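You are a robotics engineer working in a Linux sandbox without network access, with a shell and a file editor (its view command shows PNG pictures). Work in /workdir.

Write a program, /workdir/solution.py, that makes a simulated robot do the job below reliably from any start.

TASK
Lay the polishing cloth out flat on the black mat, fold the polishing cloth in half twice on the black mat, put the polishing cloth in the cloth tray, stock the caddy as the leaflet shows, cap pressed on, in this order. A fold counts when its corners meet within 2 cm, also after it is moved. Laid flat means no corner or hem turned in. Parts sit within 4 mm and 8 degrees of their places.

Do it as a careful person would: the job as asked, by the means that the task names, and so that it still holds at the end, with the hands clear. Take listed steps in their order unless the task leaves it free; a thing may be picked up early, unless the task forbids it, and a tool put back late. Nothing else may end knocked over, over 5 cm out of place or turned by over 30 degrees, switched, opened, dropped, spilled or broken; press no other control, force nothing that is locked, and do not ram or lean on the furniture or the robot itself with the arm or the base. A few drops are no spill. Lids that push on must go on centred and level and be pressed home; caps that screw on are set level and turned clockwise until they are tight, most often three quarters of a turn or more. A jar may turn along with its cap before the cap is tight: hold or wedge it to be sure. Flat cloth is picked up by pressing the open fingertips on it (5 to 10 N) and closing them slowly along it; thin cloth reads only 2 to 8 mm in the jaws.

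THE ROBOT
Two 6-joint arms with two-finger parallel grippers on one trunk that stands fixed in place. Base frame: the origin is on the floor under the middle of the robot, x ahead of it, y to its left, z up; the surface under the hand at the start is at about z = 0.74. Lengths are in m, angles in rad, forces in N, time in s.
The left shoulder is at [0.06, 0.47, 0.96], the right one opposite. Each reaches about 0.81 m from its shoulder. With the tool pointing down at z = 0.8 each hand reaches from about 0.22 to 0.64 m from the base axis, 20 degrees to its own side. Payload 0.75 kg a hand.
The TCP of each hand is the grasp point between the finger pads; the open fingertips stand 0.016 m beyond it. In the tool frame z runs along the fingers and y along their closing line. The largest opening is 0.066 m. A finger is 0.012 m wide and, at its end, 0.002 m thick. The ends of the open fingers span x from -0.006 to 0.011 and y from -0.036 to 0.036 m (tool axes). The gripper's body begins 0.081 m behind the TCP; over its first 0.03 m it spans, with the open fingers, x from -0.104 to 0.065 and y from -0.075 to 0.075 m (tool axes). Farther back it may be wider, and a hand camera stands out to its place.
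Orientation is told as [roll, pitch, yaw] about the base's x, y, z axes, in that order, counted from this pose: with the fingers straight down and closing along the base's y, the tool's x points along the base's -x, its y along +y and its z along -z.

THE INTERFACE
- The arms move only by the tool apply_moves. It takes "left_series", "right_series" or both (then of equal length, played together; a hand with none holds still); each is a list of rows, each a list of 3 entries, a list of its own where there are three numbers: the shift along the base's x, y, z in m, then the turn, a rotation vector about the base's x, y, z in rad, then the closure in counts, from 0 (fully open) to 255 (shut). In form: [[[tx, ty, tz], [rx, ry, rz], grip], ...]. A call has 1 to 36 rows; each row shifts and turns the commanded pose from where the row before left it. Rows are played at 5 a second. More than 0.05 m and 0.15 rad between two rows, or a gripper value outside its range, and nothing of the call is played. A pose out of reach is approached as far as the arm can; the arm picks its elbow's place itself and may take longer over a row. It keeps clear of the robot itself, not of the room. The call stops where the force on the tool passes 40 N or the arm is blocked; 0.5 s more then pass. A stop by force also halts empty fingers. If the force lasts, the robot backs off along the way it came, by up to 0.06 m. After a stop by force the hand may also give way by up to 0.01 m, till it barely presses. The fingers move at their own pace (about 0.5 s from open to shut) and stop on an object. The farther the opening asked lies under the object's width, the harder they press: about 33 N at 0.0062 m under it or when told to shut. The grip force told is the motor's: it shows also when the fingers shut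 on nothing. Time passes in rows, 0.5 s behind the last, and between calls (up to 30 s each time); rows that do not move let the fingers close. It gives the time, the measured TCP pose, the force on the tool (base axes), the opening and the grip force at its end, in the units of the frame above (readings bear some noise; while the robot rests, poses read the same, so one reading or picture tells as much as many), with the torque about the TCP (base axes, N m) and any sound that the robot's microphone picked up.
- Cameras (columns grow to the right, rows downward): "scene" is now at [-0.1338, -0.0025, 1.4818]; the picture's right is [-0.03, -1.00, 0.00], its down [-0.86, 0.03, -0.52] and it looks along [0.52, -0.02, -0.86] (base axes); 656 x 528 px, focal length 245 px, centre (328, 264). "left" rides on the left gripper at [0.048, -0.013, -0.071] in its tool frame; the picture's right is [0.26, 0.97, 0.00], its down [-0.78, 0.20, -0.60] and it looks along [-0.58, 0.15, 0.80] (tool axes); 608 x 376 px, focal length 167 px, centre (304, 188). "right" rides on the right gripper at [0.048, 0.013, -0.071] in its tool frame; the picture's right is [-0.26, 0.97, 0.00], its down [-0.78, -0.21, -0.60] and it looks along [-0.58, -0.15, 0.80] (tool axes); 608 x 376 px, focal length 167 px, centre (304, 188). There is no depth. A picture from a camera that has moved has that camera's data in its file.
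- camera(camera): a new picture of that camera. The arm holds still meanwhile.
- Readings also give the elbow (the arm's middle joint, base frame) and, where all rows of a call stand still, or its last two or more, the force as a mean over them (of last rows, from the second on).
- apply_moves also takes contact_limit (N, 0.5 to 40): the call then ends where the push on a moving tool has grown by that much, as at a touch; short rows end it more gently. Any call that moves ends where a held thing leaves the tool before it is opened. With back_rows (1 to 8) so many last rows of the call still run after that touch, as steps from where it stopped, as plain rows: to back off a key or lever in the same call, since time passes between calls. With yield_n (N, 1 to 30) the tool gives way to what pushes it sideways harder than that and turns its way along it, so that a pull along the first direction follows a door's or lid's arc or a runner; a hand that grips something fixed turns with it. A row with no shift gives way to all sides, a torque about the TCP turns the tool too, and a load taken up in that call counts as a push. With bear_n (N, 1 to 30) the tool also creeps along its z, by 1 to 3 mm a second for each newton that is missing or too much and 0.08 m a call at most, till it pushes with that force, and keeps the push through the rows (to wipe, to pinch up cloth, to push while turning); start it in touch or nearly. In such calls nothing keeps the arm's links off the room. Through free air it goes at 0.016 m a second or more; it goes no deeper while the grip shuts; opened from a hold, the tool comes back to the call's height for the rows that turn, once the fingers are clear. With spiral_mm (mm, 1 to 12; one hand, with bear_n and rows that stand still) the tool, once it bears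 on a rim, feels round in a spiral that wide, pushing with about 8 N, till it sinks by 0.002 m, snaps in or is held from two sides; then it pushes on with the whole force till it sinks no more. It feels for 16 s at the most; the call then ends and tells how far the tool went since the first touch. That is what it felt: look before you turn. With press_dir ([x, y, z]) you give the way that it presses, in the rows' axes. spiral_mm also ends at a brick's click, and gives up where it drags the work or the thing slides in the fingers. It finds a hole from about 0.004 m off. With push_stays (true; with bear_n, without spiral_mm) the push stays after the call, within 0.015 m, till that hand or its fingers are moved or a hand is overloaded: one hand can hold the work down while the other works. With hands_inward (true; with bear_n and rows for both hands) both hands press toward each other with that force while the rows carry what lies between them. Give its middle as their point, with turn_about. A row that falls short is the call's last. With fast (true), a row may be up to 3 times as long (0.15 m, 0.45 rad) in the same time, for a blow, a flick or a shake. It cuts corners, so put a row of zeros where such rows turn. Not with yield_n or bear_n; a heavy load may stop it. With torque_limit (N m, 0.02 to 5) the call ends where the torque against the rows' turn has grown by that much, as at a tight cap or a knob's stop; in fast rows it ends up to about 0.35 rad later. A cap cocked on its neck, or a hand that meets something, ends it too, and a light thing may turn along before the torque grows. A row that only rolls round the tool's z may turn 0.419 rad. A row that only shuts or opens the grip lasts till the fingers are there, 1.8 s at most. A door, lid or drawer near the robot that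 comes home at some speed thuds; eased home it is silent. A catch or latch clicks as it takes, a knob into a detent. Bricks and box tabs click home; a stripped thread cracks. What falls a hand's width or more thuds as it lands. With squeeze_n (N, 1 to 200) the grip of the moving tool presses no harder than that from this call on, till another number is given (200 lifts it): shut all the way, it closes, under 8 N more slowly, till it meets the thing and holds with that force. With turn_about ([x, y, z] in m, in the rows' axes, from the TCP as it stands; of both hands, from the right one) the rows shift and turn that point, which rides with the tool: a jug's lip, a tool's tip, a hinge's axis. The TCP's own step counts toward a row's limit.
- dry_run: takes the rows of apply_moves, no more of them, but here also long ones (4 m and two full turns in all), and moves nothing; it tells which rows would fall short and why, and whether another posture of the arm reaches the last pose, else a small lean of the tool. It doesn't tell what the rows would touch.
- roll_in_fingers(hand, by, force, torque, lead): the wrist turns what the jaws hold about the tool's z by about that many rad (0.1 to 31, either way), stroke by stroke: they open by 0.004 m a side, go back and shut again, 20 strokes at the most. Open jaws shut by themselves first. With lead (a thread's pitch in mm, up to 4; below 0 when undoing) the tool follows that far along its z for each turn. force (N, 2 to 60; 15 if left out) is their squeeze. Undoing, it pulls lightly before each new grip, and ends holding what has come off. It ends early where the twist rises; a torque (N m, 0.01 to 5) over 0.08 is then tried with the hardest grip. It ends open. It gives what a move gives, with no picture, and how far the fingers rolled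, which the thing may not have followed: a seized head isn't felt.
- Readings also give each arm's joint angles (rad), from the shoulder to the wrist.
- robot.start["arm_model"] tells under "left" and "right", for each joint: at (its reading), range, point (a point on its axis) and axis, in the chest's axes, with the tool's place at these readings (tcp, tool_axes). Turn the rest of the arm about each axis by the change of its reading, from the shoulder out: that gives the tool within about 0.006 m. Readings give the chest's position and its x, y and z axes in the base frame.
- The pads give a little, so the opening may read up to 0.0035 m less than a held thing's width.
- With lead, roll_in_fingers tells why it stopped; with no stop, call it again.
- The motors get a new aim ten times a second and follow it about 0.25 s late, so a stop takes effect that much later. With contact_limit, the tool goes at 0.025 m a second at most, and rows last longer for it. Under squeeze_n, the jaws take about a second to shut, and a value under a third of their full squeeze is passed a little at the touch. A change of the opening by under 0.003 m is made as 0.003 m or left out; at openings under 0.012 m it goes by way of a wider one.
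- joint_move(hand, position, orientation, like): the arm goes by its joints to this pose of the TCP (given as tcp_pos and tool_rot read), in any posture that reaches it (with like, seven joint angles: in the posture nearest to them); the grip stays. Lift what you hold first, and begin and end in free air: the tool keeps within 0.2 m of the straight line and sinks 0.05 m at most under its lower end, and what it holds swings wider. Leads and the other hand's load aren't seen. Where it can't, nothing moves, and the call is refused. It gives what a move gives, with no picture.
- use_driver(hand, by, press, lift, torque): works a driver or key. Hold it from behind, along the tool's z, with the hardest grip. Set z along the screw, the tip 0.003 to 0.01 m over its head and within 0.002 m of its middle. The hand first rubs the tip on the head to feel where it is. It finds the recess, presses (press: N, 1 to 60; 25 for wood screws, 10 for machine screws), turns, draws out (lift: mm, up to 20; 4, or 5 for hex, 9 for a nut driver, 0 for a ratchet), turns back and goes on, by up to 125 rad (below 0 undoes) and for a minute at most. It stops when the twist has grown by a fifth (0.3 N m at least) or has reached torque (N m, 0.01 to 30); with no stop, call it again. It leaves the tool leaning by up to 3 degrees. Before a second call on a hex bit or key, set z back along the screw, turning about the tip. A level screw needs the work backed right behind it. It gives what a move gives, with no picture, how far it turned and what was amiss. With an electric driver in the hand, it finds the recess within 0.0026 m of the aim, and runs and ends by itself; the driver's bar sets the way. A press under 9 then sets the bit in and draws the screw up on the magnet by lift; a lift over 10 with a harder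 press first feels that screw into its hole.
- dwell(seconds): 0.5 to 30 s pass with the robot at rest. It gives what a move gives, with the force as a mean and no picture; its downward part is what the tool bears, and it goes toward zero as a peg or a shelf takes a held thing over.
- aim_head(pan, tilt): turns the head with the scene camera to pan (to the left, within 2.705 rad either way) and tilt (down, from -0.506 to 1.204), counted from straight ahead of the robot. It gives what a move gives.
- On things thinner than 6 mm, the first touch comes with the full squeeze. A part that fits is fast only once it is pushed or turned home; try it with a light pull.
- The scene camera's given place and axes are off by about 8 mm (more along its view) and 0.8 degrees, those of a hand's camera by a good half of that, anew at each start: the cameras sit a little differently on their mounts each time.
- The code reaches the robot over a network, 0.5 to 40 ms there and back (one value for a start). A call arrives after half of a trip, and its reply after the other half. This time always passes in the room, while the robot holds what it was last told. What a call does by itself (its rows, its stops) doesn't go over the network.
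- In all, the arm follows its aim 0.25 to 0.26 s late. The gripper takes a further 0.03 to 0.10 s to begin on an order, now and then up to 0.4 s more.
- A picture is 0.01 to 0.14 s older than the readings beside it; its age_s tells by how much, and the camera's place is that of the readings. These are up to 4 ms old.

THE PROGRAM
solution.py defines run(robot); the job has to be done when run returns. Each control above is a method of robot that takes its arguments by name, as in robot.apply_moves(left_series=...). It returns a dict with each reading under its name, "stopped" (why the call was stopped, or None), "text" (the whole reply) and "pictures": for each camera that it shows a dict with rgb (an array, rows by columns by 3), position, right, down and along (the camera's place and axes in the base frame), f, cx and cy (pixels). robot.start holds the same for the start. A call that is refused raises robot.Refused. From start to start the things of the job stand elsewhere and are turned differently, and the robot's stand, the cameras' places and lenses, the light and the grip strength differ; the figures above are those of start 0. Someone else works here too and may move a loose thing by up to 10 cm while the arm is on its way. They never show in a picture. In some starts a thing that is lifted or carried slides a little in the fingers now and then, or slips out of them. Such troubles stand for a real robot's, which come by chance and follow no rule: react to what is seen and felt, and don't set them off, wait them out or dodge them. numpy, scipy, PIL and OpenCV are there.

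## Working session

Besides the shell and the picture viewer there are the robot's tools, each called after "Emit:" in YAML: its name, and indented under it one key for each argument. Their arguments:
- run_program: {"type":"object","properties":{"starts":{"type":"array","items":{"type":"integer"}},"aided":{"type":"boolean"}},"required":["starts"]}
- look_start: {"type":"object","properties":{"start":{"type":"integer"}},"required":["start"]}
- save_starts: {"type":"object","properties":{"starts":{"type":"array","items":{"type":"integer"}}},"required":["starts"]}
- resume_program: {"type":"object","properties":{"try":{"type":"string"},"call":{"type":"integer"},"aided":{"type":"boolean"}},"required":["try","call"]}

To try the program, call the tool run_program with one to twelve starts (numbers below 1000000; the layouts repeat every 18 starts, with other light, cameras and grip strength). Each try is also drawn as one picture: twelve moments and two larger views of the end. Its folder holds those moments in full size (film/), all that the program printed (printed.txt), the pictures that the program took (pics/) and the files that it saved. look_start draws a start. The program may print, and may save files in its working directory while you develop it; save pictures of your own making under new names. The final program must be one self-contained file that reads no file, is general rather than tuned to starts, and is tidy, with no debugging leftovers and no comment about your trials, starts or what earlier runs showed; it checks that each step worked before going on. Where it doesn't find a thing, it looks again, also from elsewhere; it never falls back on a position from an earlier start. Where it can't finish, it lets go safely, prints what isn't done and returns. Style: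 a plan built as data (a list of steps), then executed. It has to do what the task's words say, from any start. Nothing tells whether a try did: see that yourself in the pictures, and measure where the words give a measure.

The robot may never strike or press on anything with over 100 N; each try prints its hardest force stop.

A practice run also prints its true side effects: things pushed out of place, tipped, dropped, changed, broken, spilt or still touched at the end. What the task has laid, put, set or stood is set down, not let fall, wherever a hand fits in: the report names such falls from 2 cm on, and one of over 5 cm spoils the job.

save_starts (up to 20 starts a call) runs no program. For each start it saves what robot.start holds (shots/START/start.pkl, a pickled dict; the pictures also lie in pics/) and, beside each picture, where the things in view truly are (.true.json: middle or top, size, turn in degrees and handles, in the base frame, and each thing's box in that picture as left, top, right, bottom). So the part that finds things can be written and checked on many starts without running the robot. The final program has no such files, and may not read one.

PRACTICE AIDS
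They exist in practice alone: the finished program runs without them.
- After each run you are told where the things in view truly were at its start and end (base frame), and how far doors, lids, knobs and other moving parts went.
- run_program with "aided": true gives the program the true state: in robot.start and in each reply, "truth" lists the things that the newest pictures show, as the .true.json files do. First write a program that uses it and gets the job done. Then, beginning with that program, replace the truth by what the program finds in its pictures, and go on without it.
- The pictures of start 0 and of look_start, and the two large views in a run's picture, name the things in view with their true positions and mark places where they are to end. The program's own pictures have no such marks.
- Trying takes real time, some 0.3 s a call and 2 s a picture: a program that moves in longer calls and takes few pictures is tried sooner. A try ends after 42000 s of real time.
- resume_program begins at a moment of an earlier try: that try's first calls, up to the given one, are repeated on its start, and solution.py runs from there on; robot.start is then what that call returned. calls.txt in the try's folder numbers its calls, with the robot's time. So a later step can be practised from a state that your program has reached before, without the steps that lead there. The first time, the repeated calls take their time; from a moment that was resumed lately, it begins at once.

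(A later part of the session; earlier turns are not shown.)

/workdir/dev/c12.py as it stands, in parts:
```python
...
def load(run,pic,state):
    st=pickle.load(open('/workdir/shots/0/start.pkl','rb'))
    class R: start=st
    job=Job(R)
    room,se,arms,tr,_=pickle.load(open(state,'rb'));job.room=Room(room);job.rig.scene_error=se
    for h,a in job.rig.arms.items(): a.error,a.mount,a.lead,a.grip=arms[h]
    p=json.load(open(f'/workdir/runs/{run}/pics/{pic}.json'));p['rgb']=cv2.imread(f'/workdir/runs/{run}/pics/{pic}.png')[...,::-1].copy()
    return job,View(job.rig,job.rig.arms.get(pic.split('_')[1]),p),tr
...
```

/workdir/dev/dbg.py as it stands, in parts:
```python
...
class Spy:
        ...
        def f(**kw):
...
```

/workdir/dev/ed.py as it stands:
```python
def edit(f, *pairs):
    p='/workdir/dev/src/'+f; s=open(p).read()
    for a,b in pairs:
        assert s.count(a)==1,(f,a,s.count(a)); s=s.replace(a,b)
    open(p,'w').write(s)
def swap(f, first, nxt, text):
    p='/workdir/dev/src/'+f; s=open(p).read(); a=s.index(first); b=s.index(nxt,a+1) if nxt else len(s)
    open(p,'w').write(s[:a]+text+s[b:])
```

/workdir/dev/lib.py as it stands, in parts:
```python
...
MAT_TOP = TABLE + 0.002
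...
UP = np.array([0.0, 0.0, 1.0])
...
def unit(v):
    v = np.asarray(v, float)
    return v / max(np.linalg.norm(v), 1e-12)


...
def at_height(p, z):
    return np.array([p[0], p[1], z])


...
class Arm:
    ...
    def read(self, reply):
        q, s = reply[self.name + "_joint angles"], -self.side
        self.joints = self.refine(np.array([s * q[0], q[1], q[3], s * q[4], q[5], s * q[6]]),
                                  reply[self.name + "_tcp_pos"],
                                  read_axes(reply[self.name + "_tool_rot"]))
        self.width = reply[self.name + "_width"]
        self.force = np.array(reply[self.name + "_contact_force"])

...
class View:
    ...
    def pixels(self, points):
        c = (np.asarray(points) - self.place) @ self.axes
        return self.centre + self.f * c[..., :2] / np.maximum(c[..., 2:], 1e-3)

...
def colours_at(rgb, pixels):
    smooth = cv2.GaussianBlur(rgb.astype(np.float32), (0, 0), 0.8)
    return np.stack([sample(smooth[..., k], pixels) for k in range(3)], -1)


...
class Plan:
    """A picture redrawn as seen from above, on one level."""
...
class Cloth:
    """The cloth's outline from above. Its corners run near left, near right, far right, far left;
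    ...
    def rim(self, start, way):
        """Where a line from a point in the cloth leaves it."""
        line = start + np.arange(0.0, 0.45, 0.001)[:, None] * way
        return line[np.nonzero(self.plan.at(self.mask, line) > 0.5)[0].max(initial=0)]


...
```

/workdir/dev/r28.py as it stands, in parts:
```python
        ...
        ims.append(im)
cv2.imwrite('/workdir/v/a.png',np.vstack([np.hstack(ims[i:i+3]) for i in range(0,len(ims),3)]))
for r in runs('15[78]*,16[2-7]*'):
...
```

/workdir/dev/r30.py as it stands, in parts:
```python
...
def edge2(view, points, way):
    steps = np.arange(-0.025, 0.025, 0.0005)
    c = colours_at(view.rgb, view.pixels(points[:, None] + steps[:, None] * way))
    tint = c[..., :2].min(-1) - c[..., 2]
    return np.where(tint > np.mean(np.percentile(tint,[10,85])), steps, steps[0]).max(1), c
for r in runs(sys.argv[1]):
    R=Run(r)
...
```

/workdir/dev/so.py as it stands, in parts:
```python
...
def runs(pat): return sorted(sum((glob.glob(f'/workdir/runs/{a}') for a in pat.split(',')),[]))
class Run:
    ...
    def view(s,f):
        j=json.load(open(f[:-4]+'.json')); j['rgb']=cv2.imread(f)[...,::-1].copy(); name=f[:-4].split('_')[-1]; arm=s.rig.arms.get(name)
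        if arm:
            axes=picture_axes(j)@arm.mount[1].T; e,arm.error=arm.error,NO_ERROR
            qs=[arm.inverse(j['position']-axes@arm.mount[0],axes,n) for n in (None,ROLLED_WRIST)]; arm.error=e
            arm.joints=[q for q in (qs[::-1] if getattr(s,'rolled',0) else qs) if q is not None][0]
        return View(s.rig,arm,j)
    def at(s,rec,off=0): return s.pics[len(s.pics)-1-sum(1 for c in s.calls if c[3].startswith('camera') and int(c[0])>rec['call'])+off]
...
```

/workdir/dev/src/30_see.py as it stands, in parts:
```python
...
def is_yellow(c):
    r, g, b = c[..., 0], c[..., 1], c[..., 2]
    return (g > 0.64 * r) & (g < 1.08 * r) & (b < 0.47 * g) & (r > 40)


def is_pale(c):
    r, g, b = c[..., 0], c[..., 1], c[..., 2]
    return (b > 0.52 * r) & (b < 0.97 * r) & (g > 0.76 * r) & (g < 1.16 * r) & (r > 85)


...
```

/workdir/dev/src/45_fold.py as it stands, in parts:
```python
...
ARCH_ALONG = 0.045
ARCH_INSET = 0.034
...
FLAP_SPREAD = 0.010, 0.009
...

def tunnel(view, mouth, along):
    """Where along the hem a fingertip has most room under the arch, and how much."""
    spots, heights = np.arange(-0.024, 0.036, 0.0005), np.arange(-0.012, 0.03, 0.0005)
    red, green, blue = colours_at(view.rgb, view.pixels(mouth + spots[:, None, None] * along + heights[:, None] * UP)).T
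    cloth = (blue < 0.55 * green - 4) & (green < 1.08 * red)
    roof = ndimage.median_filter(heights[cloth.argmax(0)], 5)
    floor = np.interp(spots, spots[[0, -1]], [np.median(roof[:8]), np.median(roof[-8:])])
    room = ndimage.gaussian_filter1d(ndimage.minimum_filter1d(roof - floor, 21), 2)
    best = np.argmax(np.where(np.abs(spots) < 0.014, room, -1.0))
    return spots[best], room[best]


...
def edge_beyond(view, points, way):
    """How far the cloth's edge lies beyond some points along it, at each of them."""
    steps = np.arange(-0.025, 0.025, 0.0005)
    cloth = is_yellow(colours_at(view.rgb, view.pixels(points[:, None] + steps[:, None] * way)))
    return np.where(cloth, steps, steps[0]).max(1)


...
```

```bash
cd /workdir; python3 dev/r16.py '164*' '167*'; for a in x y; do python3 dev/r20.py $a '164*' '167*' | cut -c1-8,44-; done; grep -ho "flap [0-9]* [0-9]*" runs/164*/printed.txt runs/167*/printed.txt | tr '\n' ';'
```

```text
609  -7   1  -5  -1   5   0 |  -0  -1  -1  -0  -0   1 |  -2  -0  -1   6  -2  -1 |  -9   1  -7   5   3   0 |   9
610  -2  -4   6  -4   3   3 |  -0   0   0   0  -1   0 |  -5  -0  -6   5   2  -2 |  -7  -5  -0   1   4   1 |   9
612   3   1   9  -4  -2   3 |   0  -0  -0   1  -0   0 |  -3   4  -6  10  -0  -2 |   1   4   3   7  -2   1 |  10
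613   5  -2   9  -4   5   2 |   0   1  -0   1  -1  -0 |  -1   3  -6   6  -1  -3 |   5   1   3   3   3  -1 |   4
614   0  -1   3  -7   5   2 |   0   0   1   0   0   0 |  -2   2  -3   4  -1   0 |  -2   0   1  -3   4   2 |   9
615  -1  -3   6   2   2   2 |   0   0   0   0   0   0 |  -3   2  -9   4   1   0 |  -4  -1  -3   6   3   2 |  10
616   3  -3   8  -5   5   2 |   0   0   0   0   0   0 |  -6  -1  -8   5  -0   0 |  -3  -5   0   0   5   2 |   8
622   9  -7  -1  -8   5  -1 |   0   0   0   1   0  -0 |  -4   4  -6   9  -3  -1 |   5  -2  -7   2   2  -2 |   5
623   7   1   3  -6   3   2 |  -0   0  -0   1   0  -1 |  -4   3  -8   9  -2  -1 |   3   4  -5   4   1   0 |   4
625   0   8   5  -2   6   0 |   1  -0   1   1   0   0 |   1   3  -7   6  -4  -1 |   1  10  -1   5   2  -1 |   4
629   4  -8   3  -7   7   2 |   0  -0  -0  -1  -0  -1 |  -8  -1  -3   4  -0   1 |  -4  -9  -1  -4   7   2 |   8
648   1  -5 -11   2   4   1 |   0   0  -0   1  -0   1 |  -1  -0   4   2  -2  -1 |  -0  -6  -7   5   2   1 |  11
649   3  -4   3  -2   6   2 |   0   0   0   1   0   1 |   1   1  -6   7   1  -2 |   5  -3  -3   6   7   1 |   8
650   5  -6   2 -10   9  -1 |   0   2   2   2   1   1 |  -2   3  -4   5  -2   1 |   3  -2   0  -3   8   1 |   7
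655   6 -26  12  -5   4  -1 |   0  -1  -2   0   1  -1 |   2   3  -4   7   1   2 |   8 -23   6   2   6  -0 |   3
657   6 -13   3   2  -0   1 |   1   1   0  -1   0   0 |  -3  -0  -5   4  -1   1 |   3 -13  -2   5  -1   2 |   9
658  11  -7   5   5   5   1 |   1  -1  -0  -1  -0   0 |  -3   1  -4   3  -3  -1 |   9  -7   1   7   2   0 |   4
f2: top-low, L4-L3, L2-L1 | pick | tow | tray | w
[ 3.1 -4.7  3.5 -3.2  4.2  1.2  0.2  0.   0.1  0.4 -0.   0.1 -2.5  1.5 -4.8  5.6 -1.  -0.5  0.8 -3.1 -1.2  2.8  3.2  0.8  7.1]
[4.2 7.  5.3 4.  2.5 1.3 0.4 0.5 0.8 0.8 0.5 0.6 2.4 1.7 3.  2.1 1.6 1.3 5.  7.3 3.6 3.5 2.6 1.2 2.6]
164 609     23    23     1     0    -0   -32    -1     4    20     2     8    -1    -7
164 610     50    49     2     1     0   -43    -1     4    39    -0     5    -1    -1
164 612     43    43     6     3    -6   -35     0     0    39    -1    -0    -0     3
164 613     45    44    -5    -1    -3   -37     1     2    40    -1    -0    -3     5
164 614     40    41     1     4    -2   -35     0     2    38     2     2     4    -0
164 615     48    48     3     2    -6   -45     0     1    16    -0    26    -4    -1
164 616     45    45     2    -1    -1   -40     0     2    38     2     2    -4     2
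164 622     41    42    -1     1    -2   -33     1    -0    37     1     4    -1     9
164 623     41    41     2     0    -4   -34    -0    -1    39     0    -0    -2     7
164 625     49    49    -1     0    -1   -37    -0     1    41     2    -4    -2     0
164 629     38    38     6     2    -0   -33    -0     3    35     2     4    -0     4
167 648     30    29    -1     2    -3   -29    -2     1    23    10    12     3     1
167 649     41    40    -1     1    -1   -33    -1     1    29     3     7    -3     3
167 650     39    41    -1     2    -1   -35    -2    -2    36     5     6     3     4
167 655     51    51    -1    -0    -2   -50    -0    -5    23     2    28    -1     6
167 657     40    41    -3    -1    -0   -41     0     0    44     0     0    -2     5
167 658     40    38     3     0    -2   -34     1    -1    40    -1    -1    -4    11
          flap flap2  hFar  rFar mvLow  goal  miss lowFl flapH drift   top   low   ERR
mean      41.3  41.3   0.7   1.0  -2.0 -36.9  -0.2   0.8  33.9   1.8   5.8  -1.2   3.1
sd         6.7   6.7   2.8   1.5   1.8   5.3   0.8   2.1   8.1   2.6   8.6   2.3   4.2
corr      0.29  0.29 -0.15 -0.22 -0.17 -0.03  0.43 -0.64  0.46 -0.21 -0.19 -0.23  1.00
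164 609    -13   -13    -4    -4    -4   -37    -1     3    17     2    28     2     2
164 610    -24   -25    -4    -4    -0   -39     1     2    34    -4    -1    -4    -5
164 612    -33   -32    -1    -1    -8   -39    -0     2    30    -1    10    -1     1
164 613    -31   -30     1     1    -4   -40    -0     1    26    -1    14     1    -2
164 614    -29   -27     1     1    -3   -37    -0    -0    28    -1     6    -2    -1
164 615    -36   -36    -4    -4   -11   -45    -1    -2    17     2    26     3    -3
164 616    -26   -28    -6    -6    -1   -35    -0     1    18    -2    15     1    -4
164 622    -29   -27    -5    -5   -12   -43    -2     0    24     1    15    -0    -6
164 623    -26   -26    -4    -4   -13   -35    -1     3    24    -0    15    -1     1
164 625    -25   -21     0     0    -1   -35    -1     2    27     1    20     1     8
164 629    -30   -30    -3    -3    -0   -41    -0     3    29    -2     7    -1    -8
167 648    -25   -26     1     1   -15   -36    -2     1    18     7    26    11    -5
167 649    -27   -28    -5    -5   -15   -36    -1     3    23     2    19     7    -4
167 650    -29   -27     0     0    -7   -38    -2     0    24     6    15     6    -7
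167 655    -27   -27    -4    -4   -12   -52    -2     4    22     5    15     6   -26
167 657    -35   -35    -2    -2    -0   -46    -1     0    24     0    10     1   -14
167 658    -37   -38    -4    -4    -6   -49     0    -1    27    -1    13     0    -7
          flap flap2  hFar  rFar mvLow  goal  miss lowFl flapH drift   top   low   ERR
mean     -28.3 -28.1  -2.6  -2.6  -6.7 -40.2  -0.8   1.4  24.4   0.8  14.9   1.7  -4.7
sd         5.4   5.6   2.2   2.2   5.2   5.0   0.8   1.6   4.5   2.9   7.3   3.6   7.0
corr      0.26  0.33  0.25  0.25  0.16  0.77  0.32 -0.11  0.06 -0.32  0.19 -0.30  1.00
flap 34 33;flap 45 35;flap 45 40;flap 41 41;flap 42 34;flap 54 42;flap 42 35;flap 39 42;flap 39 34;flap 41 35;flap 37 39;flap 35 35;flap 38 37;flap 42 36;flap 54 36;flap 40 45;flap 39 45;
```

```bash
cd /workdir/dev; cat > r31.py <<'EOF'
from so import *
np.set_printoptions(precision=0)
exec(open('r30.py').read().split('for r in runs')[0])
ims=[]
for s in (649,650,653,658,657,659):
    R=Run(f'/workdir/runs/167_start{s}'); pics=sorted(glob.glob(f'/workdir/runs/166_start{s}/pics/*.png'),key=lambda f:int(os.path.basename(f).split('_')[0]))
    seq=''.join(f[:-4].split('_')[-1][0] for f in pics); k=seq.find('lsrsl',20)
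    R.rolled=1; v=R.view(pics[k+4]); lift=R.view(pics[k]); tip=R.rig.left.tip; R.rolled=0
    c1=Cloth(R.view(pics[k+1]),R.room,MAT_TOP+.004).corners; corner=Cloth(R.view(pics[k+3]),R.room,MAT_TOP+.004).corners[3]
    b=Cloth(R.view(pics[seq.rfind('s',0,k)]),R.room,MAT_TOP+.004).corners; along=unit(at_height(b[3]-b[0],0)); out=np.cross(UP,along)
    hem = corner - np.outer(np.arange(0.02, 0.06, 0.002), along) - .001*UP
    print(s,seq[19:k+6],'old %.1f new %.1f'%(np.median(edge_beyond(v,hem,out))*1e3,np.median(edge2(v,hem,out)[0])*1e3),'flap',([-along,out]@(c1[0]-tip+.007*along)+FLAP_SPREAD)*1e3)
    ims.append(v.rgb[...,::-1])
cv2.imwrite('/workdir/v/a.png',np.vstack([np.hstack(ims[i:i+3]) for i in range(0,len(ims),3)]))
EOF
python3 r31.py; ls ../runs/166_start653
```

```text
649 rssssssslrssssllsrsls old 1.0 new 0.5 flap [35.2 39. ]
650 rssssssssllsslrssssllsrsls old 1.5 new 1.0 flap [33.5 39.2]
653 rsllslsssssslrsssslllsrsls old -1.5 new -2.5 flap [22.3 26.9]
658 rsssssssslrssssllsrsls old -2.2 new -2.7 flap [64.6 24.1]
657 rssssssssslrssssllsrsls old -2.7 new -3.7 flap [38.6 27.9]
659 rsssssssssslrssssllsrsls old -2.5 new -2.5 flap [38.  41.9]
calls.txt
film
film.png
pics
printed.txt
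solution.py
```

View /workdir/v/a.png

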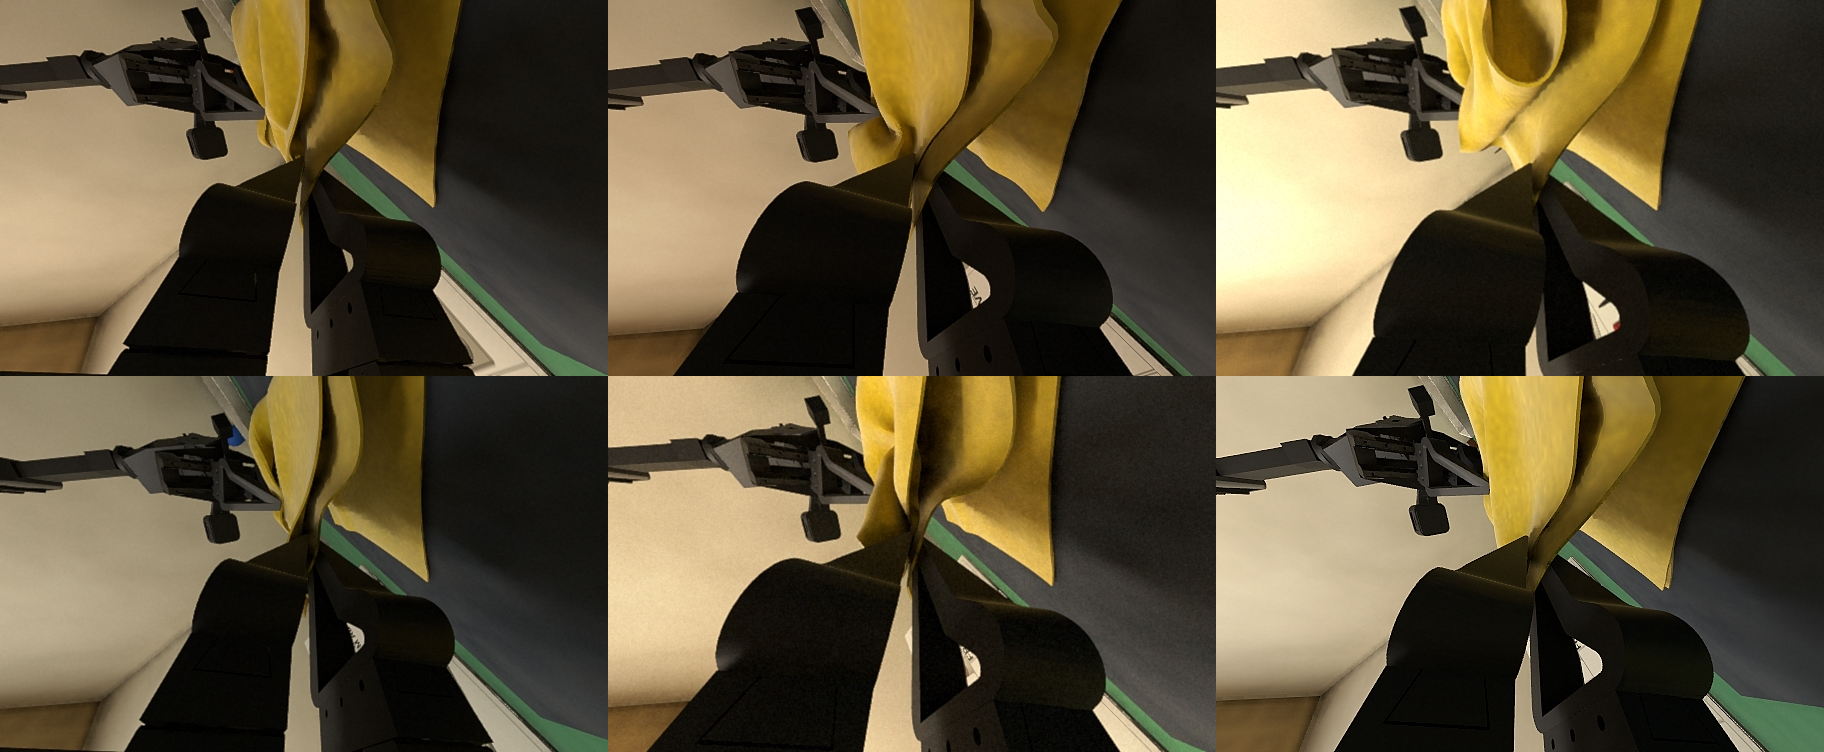

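```bash
cd /workdir/dev; cat kv.py; python3 kv.py '167*' spineS,pinnedR,smoothR 6 70
```

```text
# kv.py RUNS tags cols [scale]: kept views with the true corners (L1 red, L2 green, L3 blue, L4 white)
import sys,glob,pickle,cv2,numpy as np,os
ims=[]; cols=int(sys.argv[3])
for r in sum((sorted(glob.glob('/workdir/runs/'+a)) for a in sys.argv[1].split(',')),[]):
    for t in sys.argv[2].split(','):
        if not os.path.exists(f'{r}/view_{t}.pkl'): continue
        v=pickle.load(open(f'{r}/view_{t}.pkl','rb')); im=v['rgb'][...,::-1].copy()
        c=(v['c'][[1,2,3,0]]-v['place'])@v['axes']; px=v['centre']+v['f']*c[:,:2]/np.maximum(c[:,2:],1e-3); s=1; o=np.zeros(2)
        if len(sys.argv)>4:
            N=1900//cols; h=int(sys.argv[4]) if t[-1]!='S' else 25; s=N/(2*h); o=px.mean(0)-h
            im=cv2.warpAffine(im,np.array([[s,0,-s*o[0]],[0,s,-s*o[1]]]),(N,N),flags=cv2.INTER_CUBIC)
        for p,col in zip((px-o)*s,((0,0,255),(0,255,0),(255,0,0),(255,255,255))): cv2.circle(im,tuple(np.clip(p,-999,9999).round().astype(int).tolist()),3,col,1)
        cv2.putText(im,r[-3:]+' '+t,(4,16),0,.55,(0,0,255),2); ims.append(im)
while len(ims)%cols: ims.append(ims[0]*0)
cv2.imwrite('/workdir/v/a.png',np.vstack([np.hstack(ims[i:i+cols]) for i in range(0,len(ims),cols)]))
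```

View /workdir/v/a.png

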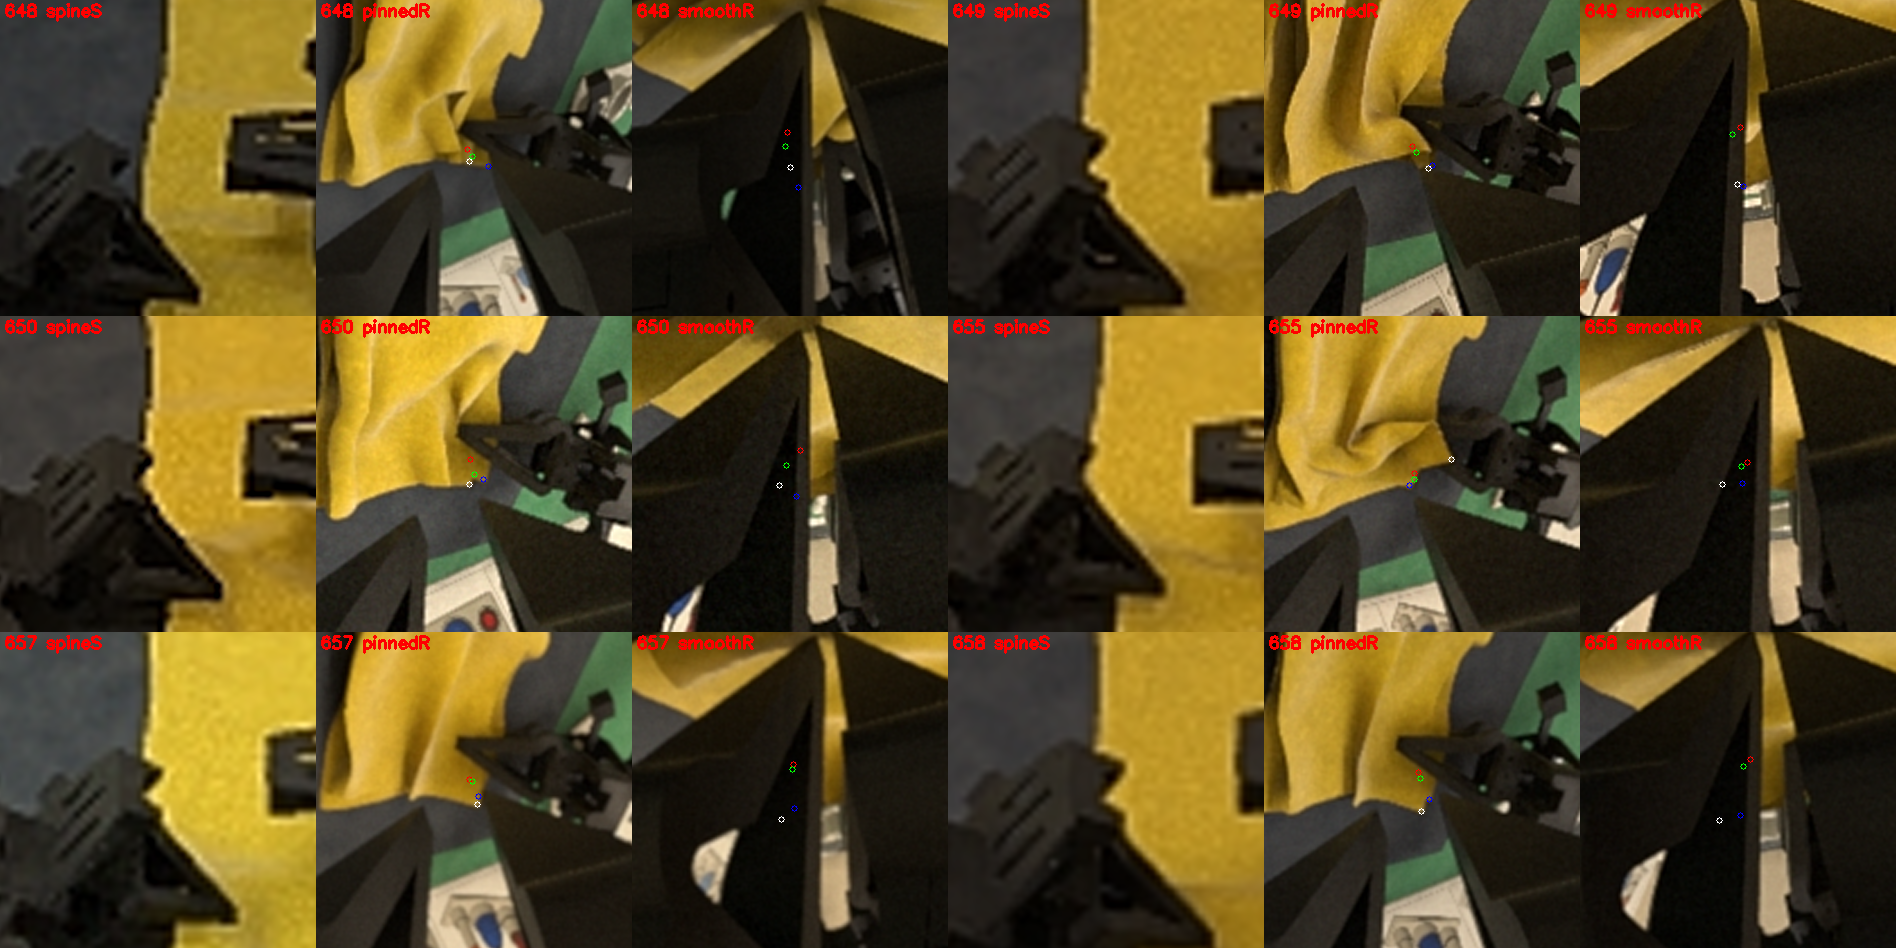

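```bash
cd /workdir; cat > dev/r32.py <<'EOF'
# predictors of the effective flap
import sys,glob,pickle,re,numpy as np
np.set_printoptions(precision=1,suppress=True,linewidth=200)
rows=[]
for d in sorted(sum([glob.glob('runs/'+p) for p in sys.argv[1:]],[])):
    try: R=pickle.load(open(d+'/res.pkl','rb'))
    except Exception: continue
    g=lambda tag,st=None:[r for r in R if r['tag']==tag and (st is None or r['stage']==st)]
    if not g('end','f2') or not g('held'): continue
    b,f,i,s,h,e=g('before')[-1],g('front')[-1],g('in')[-1],g('spine')[-1],g('held')[-1],g('end','f2')[-1]
    al=f['extra'][3]; U=np.array([al,np.cross([0,0,1],al)]).T*1e3; c=lambda r:r['c'][[1,2,3,0]]@U
    fl=[int(v) for v in re.findall(r'flap (\d+) (\d+)',open(d+'/printed.txt').read())[-1]]
    low=c(e)[:2].mean(0); goal=h['L']@U-c(h)[:2].mean(0)
    row=[len(g('before')),f['extra'][0]*1e3,f['extra'][1]*1e3,*(i['L']@U-c(b)[2])*[1,-1],*(c(b)[3]-c(b)[2])*[-1,1],*fl,*(c(s)[2]-s['L']@U)*[-1,1],*(c(s)[3]-s['L']@U)*[-1,1],*(c(e)[2]-low-goal),*(c(e)[3]-low-goal)]
    rows.append(row); print(d[-3:],' '.join('%4.0f'%v for v in row))
N='n aside room cmdx cmdy d43x d43y hdx hdy t3x t3y t4x t4y e3x e3y e4x e4y'.split(); a=np.array(rows)
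print('   ',' '.join('%4s'%v for v in N)); print('mn ',' '.join('%4.0f'%v for v in a.mean(0))); print('sd ',' '.join('%4.1f'%v for v in a.std(0)))
for k in range(4): print(N[k-4],' '.join('%4.1f'%v for v in np.corrcoef(a.T)[k-4]))
np.save('/tmp/a.npy',a)
EOF
python3 dev/r32.py '164*' '167*'
```

```text
609    1   -6    7   38   39    4    2   34   33   34   16   12   11   32   43   27   42
610    1   -1    6   40   38    3    5   45   35   49   24   49   27   43   38   49   34
612    1   -5    7   40   39    1    3   45   40   43   30   44   34   34   43   43   39
613    1   -2    8   39   40    5    2   41   41   44   28   45   33   39   41   47   37
614    1   -6    8   37   38    3    3   42   34   44   27   38   27   35   39   38   32
615    1   -2    6   37   41    4    3   54   42   48   35   49   37   43   40   49   42
616    1    1    8   43   38    4    1   42   35   42   28   47   28   40   35   48   30
622    1   -4    8   36   42    7   -2   39   42   44   29   39   25   42   43   41   35
623    1   -3    4   40   39    3    0   39   34   44   27   39   26   39   43   42   37
625    1   -1    8   41   38    6    4   41   35   47   23   51   20   37   47   42   45
629    1   -1    7   39   39    6    0   37   39   42   31   35   29   38   41   41   34
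648    1  -13    3   30   42    3   -4   35   35   34   29   23   23   38   33   27   34
649    1   -1    9   37   41    6    3   38   37   41   28   39   27   37   37   40   35
650    1   -3    8   37   39    8   -1   42   36   41   29   40   24   38   38   40   28
655    1    1    6   43   39    4    3   54   36   50   24   51   30   46   34   58   29
657    1   -5    6   41   37   -0    4   40   45   43   32   39   37   45   33   48   35
658    1   -1    7   42   40    6    3   39   45   42   35   35   42   41   38   46   43
       n aside room cmdx cmdy d43x d43y  hdx  hdy  t3x  t3y  t4x  t4y  e3x  e3y  e4x  e4y
mn     1   -3    7   39   39    4    2   42   38   43   28   40   28   39   39   43   36
sd   0.0  3.4  1.5  3.1  1.3  2.0  2.4  5.4  3.8  4.2  4.4  9.6  7.1  3.6  3.8  7.5  4.8
e3x  nan  0.4 -0.2  0.3  0.0 -0.1  0.1  0.5  0.5  0.6  0.4  0.5  0.5  1.0 -0.5  0.7 -0.3
e3y  nan  0.1  0.3  0.0 -0.1  0.3  0.1 -0.1 -0.1  0.1 -0.3 -0.0 -0.3 -0.5  1.0 -0.2  0.6
e4x  nan  0.7  0.2  0.7 -0.3 -0.1  0.5  0.8  0.4  0.9  0.3  0.8  0.6  0.7 -0.2  1.0 -0.2
e4y  nan -0.1 -0.1  0.0  0.1 -0.1  0.3 -0.1  0.3 -0.1 -0.0 -0.2  0.0 -0.3  0.6 -0.2  1.0
numpy/lib/_function_base_impl.py:3065: RuntimeWarning: invalid value encountered in divide
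  c /= stddev[:, None]
numpy/lib/_function_base_impl.py:3066: RuntimeWarning: invalid value encountered in divide
  c /= stddev[None, :]
```

```bash
cd /workdir/dev; cat > r33.py <<'EOF'
from so import *
rows=[]
for s in (653,658,649,650):
    R=Run(f'/workdir/runs/167_start{s}'); pics=sorted(glob.glob(f'/workdir/runs/166_start{s}/pics/*.png'),key=lambda f:int(os.path.basename(f).split('_')[0]))
    seq=''.join(f[:-4].split('_')[-1][0] for f in pics); k=seq.find('lsrsl',20)
    def top(i): return np.clip(Plan(R.view(pics[i]),MAT_TOP+.004,(.23,-.17),(.63,.13),.4/300).rgb[::-1,::-1,::-1],0,255).astype(np.uint8)[:300,:225]
    def hand(i): return cv2.imread(pics[i])[20:320,140:500]
    rows.append(np.hstack([top(seq.rfind('s',0,k)),hand(k-1),hand(k),top(k+1),top(k+3),top(k+5)]))
cv2.imwrite('/workdir/v/a.png',np.vstack(rows))
EOF
python3 r33.py
```

```text
(no output)
```

View /workdir/v/a.png

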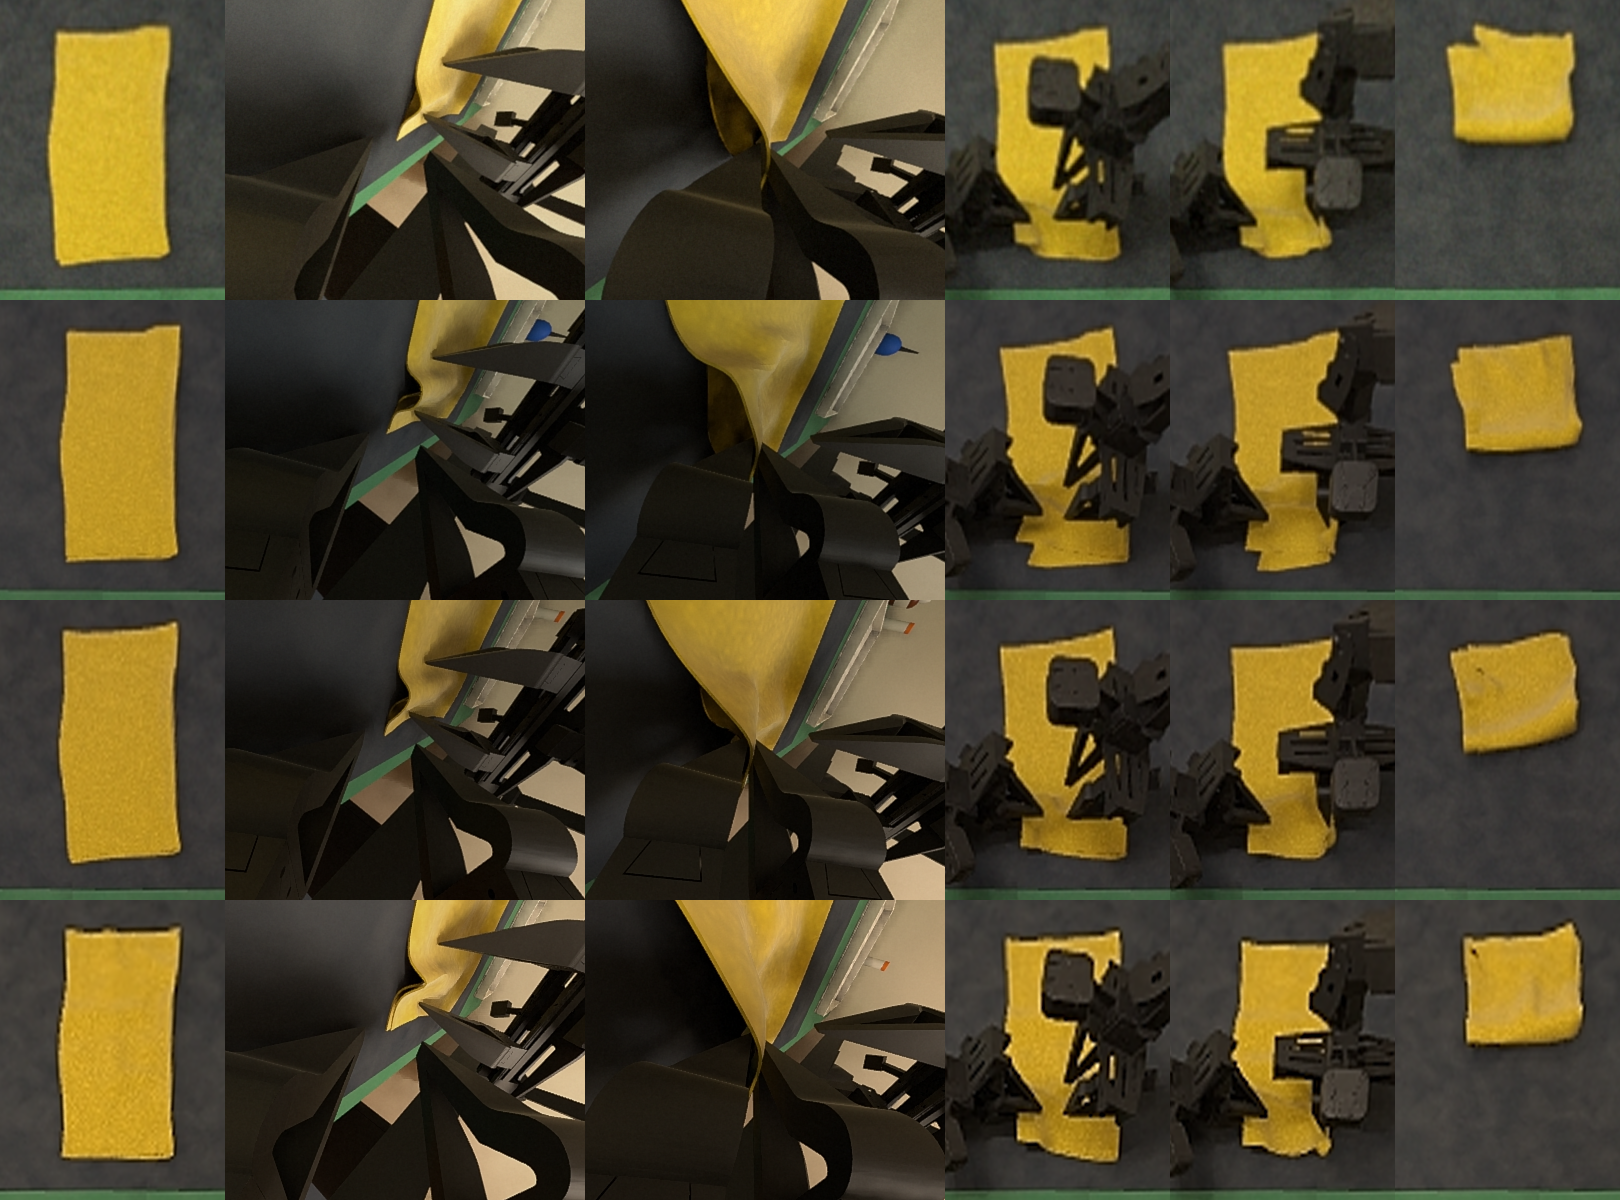

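```bash
cd /workdir/dev; cat > r34.py <<'EOF'
from so import *
np.set_printoptions(precision=0)
T=[]
def tile(v,tip,along,txt):
    out=np.cross(UP,along)
    P=at_height(tip,MAT_TOP+.002)+np.arange(.09,-.04,-.001)[:,None,None]*along+np.arange(.06,-.03,-.001)[:,None]*out
    c=colours_at(v.rgb,v.pixels(P)); y=(c[...,2]<.55*c[...,1]-2)&(c[...,1]<1.08*c[...,0])
    im=np.clip(255*(c[...,::-1]/255)**.6,0,255).astype(np.uint8); im=cv2.resize(im,None,fx=1.6,fy=1.6)
    cv2.circle(im,(96,144),3,(0,0,255),-1)
    for k,t in enumerate(txt+['%.2f'%y[50:90,35:60].mean()]): cv2.putText(im,t,(2,12+13*k),0,.4,(255,255,255),1)
    return im
for r in runs('158*,164*,167*'):
    R=Run(r)
    if not R.ok: continue
    R.rolled=1; d={x['tag']:x for x in R.res if x['stage']=='f2'}; e=[x for x in R.res if x['stage']=='tray' and x['tag']=='end']
    if 'hem' not in d or not e: continue
    along=d['front']['extra'][3]; v=R.view(R.at(d['lifted'],-1)); c=d['spine']['c']; q=e[-1]['c']
    T.append((np.linalg.norm(c[0]-c[3]),tile(v,d['lifted']['L']-.012*along,along,[R.name[-3:],str((c[0]-c[3])[:2]*1e3),'43:%.0f'%(np.linalg.norm(q[0]-q[3])*1e3),'s%.2f'%d['lifted']['extra'][0]])))
T=[t for _,t in sorted(T,key=first_item)]
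for s in (649,650,657,659,653,658):
    R=Run(f'/workdir/runs/167_start{s}'); pics=sorted(glob.glob(f'/workdir/runs/166_start{s}/pics/*.png'),key=lambda f:int(os.path.basename(f).split('_')[0]))
    seq=''.join(f[:-4].split('_')[-1][0] for f in pics); k=seq.find('lsrsl',20)
    b=Cloth(R.view(pics[seq.rfind('s',0,k)]),R.room,MAT_TOP+.004).corners; along=unit(at_height(b[3]-b[0],0))
    R.rolled=1; v=R.view(pics[k]); T.append(tile(v,R.rig.left.tip-.012*along,along,['u%d'%s]))
while len(T)%12: T.append(T[0]*0)
cv2.imwrite('/workdir/v/a.png',np.vstack([np.hstack(T[i:i+12]) for i in range(0,len(T),12)]))
EOF
python3 r34.py
```

```text
(no output)
```

View /workdir/v/a.png

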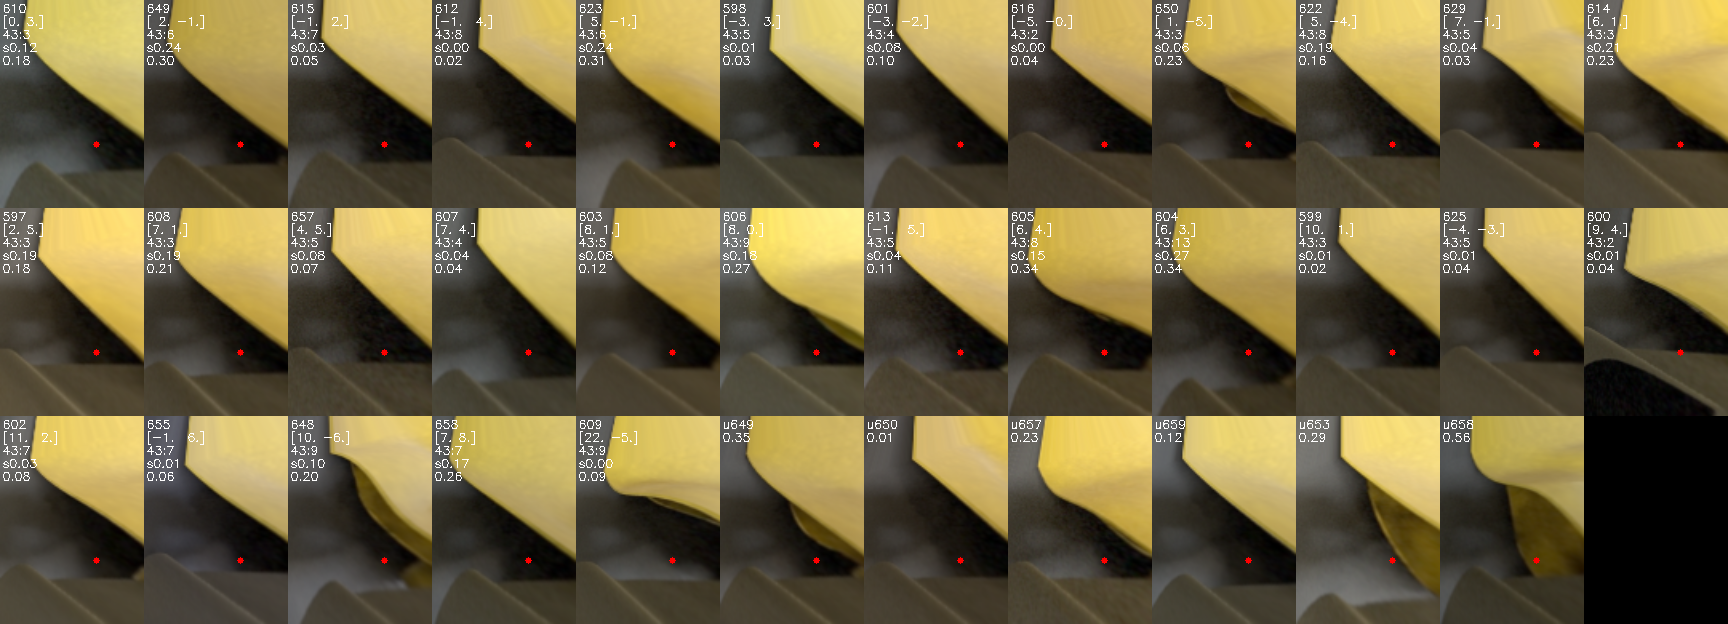

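```bash
cd /workdir/dev; cat > r35.py <<'EOF'
from so import *
T=[]
def tile(v,mouth,along,name):
    out=np.cross(UP,along); mouth=mouth-.003*out; a,room=tunnel(v,mouth,along)
    P=mouth+np.arange(.03,-.012,-.00025)[:,None,None]*UP+np.arange(-.04,.04,.00025)[:,None]*along
    c=colours_at(v.rgb,v.pixels(P)); y=(c[...,2]<.55*c[...,1]-4)&(c[...,1]<1.08*c[...,0])
    im=np.clip(255*(c[...,::-1]/255)**.6,0,255).astype(np.uint8).copy(); low=len(y)-1-y[::-1].argmax(0); im[low[::3],np.arange(len(low))[::3]]=255,0,0
    x=int((a+.04)*4000); cv2.rectangle(im,(x-20,108),(x+20,116),(0,0,255),1); cv2.putText(im,'%s %.0f/%.1f'%(name,a*1e3,room*1e3),(2,162),0,.5,(255,255,255),1)
    return im
for r in runs('164*609,164*623,164*613,167*'):
    R=Run(r); R.rolled=1; d={x['tag']:x for x in R.res if x['stage']=='f2'}
    if 'front' in d: T.append(tile(R.view(R.at(d['front'])),*d['front']['extra'][2:],R.name[-3:]))
for s in (649,650,657,659,653,658):
    R=Run(f'/workdir/runs/167_start{s}'); pics=sorted(glob.glob(f'/workdir/runs/166_start{s}/pics/*.png'),key=lambda f:int(os.path.basename(f).split('_')[0]))
    seq=''.join(f[:-4].split('_')[-1][0] for f in pics); k=seq.find('lsrsl',20); j=seq.rfind('s',0,k)
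    strip=Cloth(R.view(pics[j]),R.room,MAT_TOP+.004); b=strip.corners; along=unit(at_height(b[3]-b[0],0)); out=np.cross(UP,along)
    hem = strip.rim(strip.corners[0] + ARCH_ALONG * along - 0.03 * out, out)
    mouth = at_height(strip.rim(hem - ARCH_INSET * out, -along), MAT_TOP) + ARCH_ALONG * along+ARCH_INSET*out; R.rolled=1
    for i in range(j+1,k): T.append(tile(R.view(pics[i]),mouth,along,'u%d'%s))
while len(T)%4: T.append(T[0]*0)
cv2.imwrite('/workdir/v/a.png',np.vstack([np.hstack(T[i:i+4]) for i in range(0,len(T),4)]))
EOF
python3 r35.py
```

```text
(no output)
```

View /workdir/v/a.png

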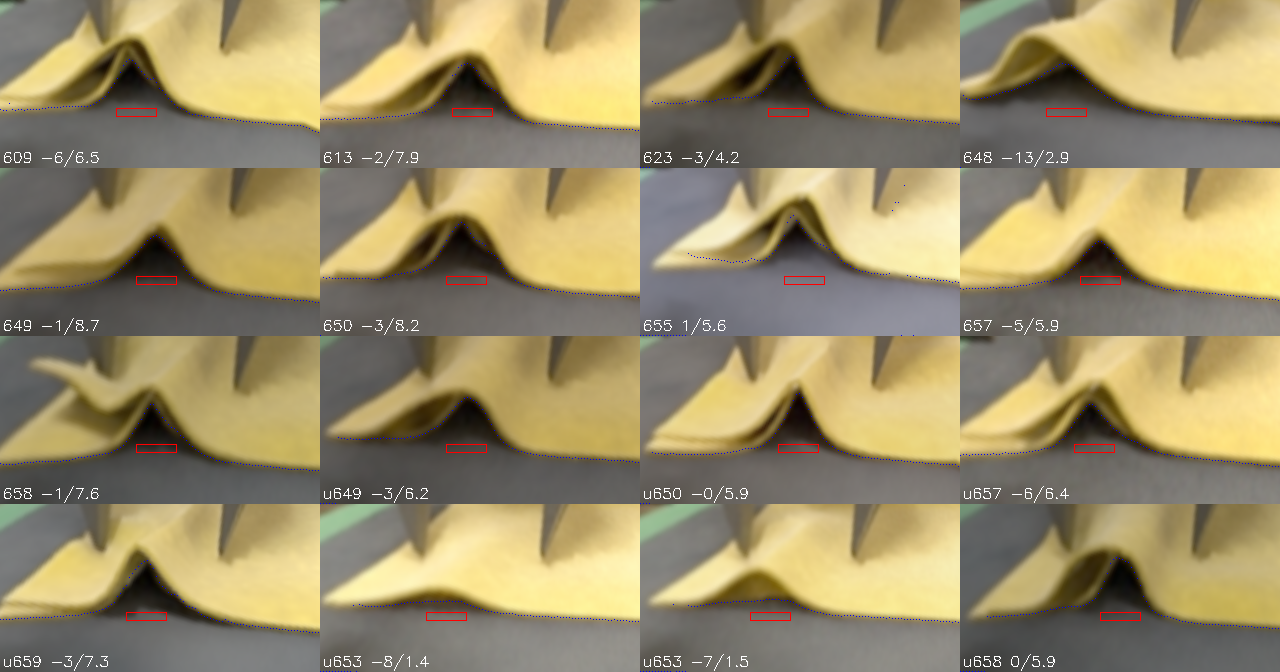

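```bash
cd /workdir/dev; cat > e1.py <<'EOF'
from ed import *
edit('30_see.py',('''def is_pale(c):''','''def is_yellowish(c):
    """Tells the cloth from the mat also in shadow, and where it shines at a low angle."""
    r, g, b = c[..., 0], c[..., 1], c[..., 2]
    return (b < 0.7 * g - 7) & (g < 1.08 * r)


def is_pale(c):'''))
edit('45_fold.py',
('''    red, green, blue = colours_at(view.rgb, view.pixels(mouth + spots[:, None, None] * along + heights[:, None] * UP)).T
    cloth = (blue < 0.55 * green - 4) & (green < 1.08 * red)
    roof = ndimage.median_filter(heights[cloth.argmax(0)], 5)
''','''    cloth = cloth_at(view, mouth + spots[:, None, None] * along + heights[:, None] * UP)
    roof = ndimage.median_filter(heights[cloth.argmax(1)], 5)
'''),
('''def tunnel(view''','''def cloth_at(view, points):
    return is_yellowish(colours_at(view.rgb, view.pixels(points)))


def tunnel(view'''),
('''    cloth = is_yellow(colours_at(view.rgb, view.pixels(points[:, None] + steps[:, None] * way)))
    return np.where(cloth, steps, steps[0]).max(1)''','''    return np.where(cloth_at(view, points[:, None] + steps[:, None] * way), steps, steps[0]).max(1)'''))
EOF
PYTHONPATH=. python3 e1.py; cd ..; python3 dev/build.py dbg.py xh.py xc.py x66.py; cd dev
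sed -i 's/y=(c\[...,2\]<.55\*c\[...,1\]-[24])&(c\[...,1\]<1.08\*c\[...,0\])/y=is_yellowish(c)/' r34.py r35.py; python3 r35.py
cat > r36.py <<'EOF'
from so import *
rows=[]
def behind(v,tip,along):
    out=np.cross(UP,along)
    return [cloth_at(v,at_height(tip, MAT_TOP + 0.002) + np.array([a * along + b * out for a in np.linspace(*A,6) for b in np.linspace(*B,6)])).mean() for A,B in (((-.004,.006),(-.012,0)),((-.003,.009),(-.012,0.004)),((-.003,.03),(.001,.016)))]
for r in runs('15[3-8]*,162*,164*,167*'):
    R=Run(r)
    if not R.ok: continue
    R.rolled=1
    for x in R.res:
        if x['tag']=='front': along=x['extra'][3] if len(x['extra'])>3 else None
        if x['tag']=='lifted' and along is not None:
            f=R.at(x,-1); f=f if 'left' in f else R.at(x)
            b=behind(R.view(f),x['L']-.012*along,along); low=(x['c'][0]-x['L'])[2]
            if max(b[:2])>.02 or low<-.008: print(R.name,np.round(b,2),'L4',((x['c'][0]-x['L'])*1e3).round())
    d={x['tag']:x for x in R.res if x['stage']=='f2'}
    if 'hem' not in d or r<'/workdir/runs/158': continue
    v=R.view(R.at(d['hem'])); out=np.cross(UP,along)
    s=d['sighted']['extra'][0]; corner=s+(d['spine']['extra'][3]-s)@out*out; t=d['spine']['c'][1:3].mean(0)
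    y=np.median(edge_beyond(v,corner - np.outer(np.arange(0.02, 0.06, 0.002), along) - .001*UP,out))
    R.rolled=0; c0=d['sighted']['extra'][1]; x=np.median(edge_beyond(R.view(R.at(d['sighted'])),c0 - np.outer(np.arange(0.008, 0.03, 0.002), out),along))
    rows.append(np.array([(s-t)@along,x+(c0-t)@along,d['hem']['extra']+(corner-t)@out,y+(corner-t)@out])*1e3)
print('x old,new y old,new',np.median(rows,0),np.std(rows,0))
for s in (649,650,657,659,653,658):
    R=Run(f'/workdir/runs/167_start{s}'); pics=sorted(glob.glob(f'/workdir/runs/166_start{s}/pics/*.png'),key=lambda f:int(os.path.basename(f).split('_')[0]))
    seq=''.join(f[:-4].split('_')[-1][0] for f in pics); k=seq.find('lsrsl',20)
    b=Cloth(R.view(pics[seq.rfind('s',0,k)]),R.room,MAT_TOP+.004).corners; along=unit(at_height(b[3]-b[0],0))
    R.rolled=1; v=R.view(pics[k]); print(s,np.round(behind(v,R.rig.left.tip-.012*along,along),2))
EOF
python3 r36.py
```

```text
154_542 [0. 0. 0.] L4 [-47.  21. -16.]
157_548 [0. 0. 0.] L4 [-25.  34. -13.]
164_615 [0. 0. 0.] L4 [-48.  37. -10.]
167_648 [0.   0.03 0.17] L4 [-22.  25.   7.]
x old,new y old,new [ 3.875  6.629 -2.048 -1.212] [2.384 2.216 3.028 1.579]
649 [0.   0.11 0.31]
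650 [0. 0. 0.]
657 [0.   0.   0.08]
659 [0.   0.   0.06]
653 [0.61 0.56 0.28]
658 [1.   1.   0.64]
```

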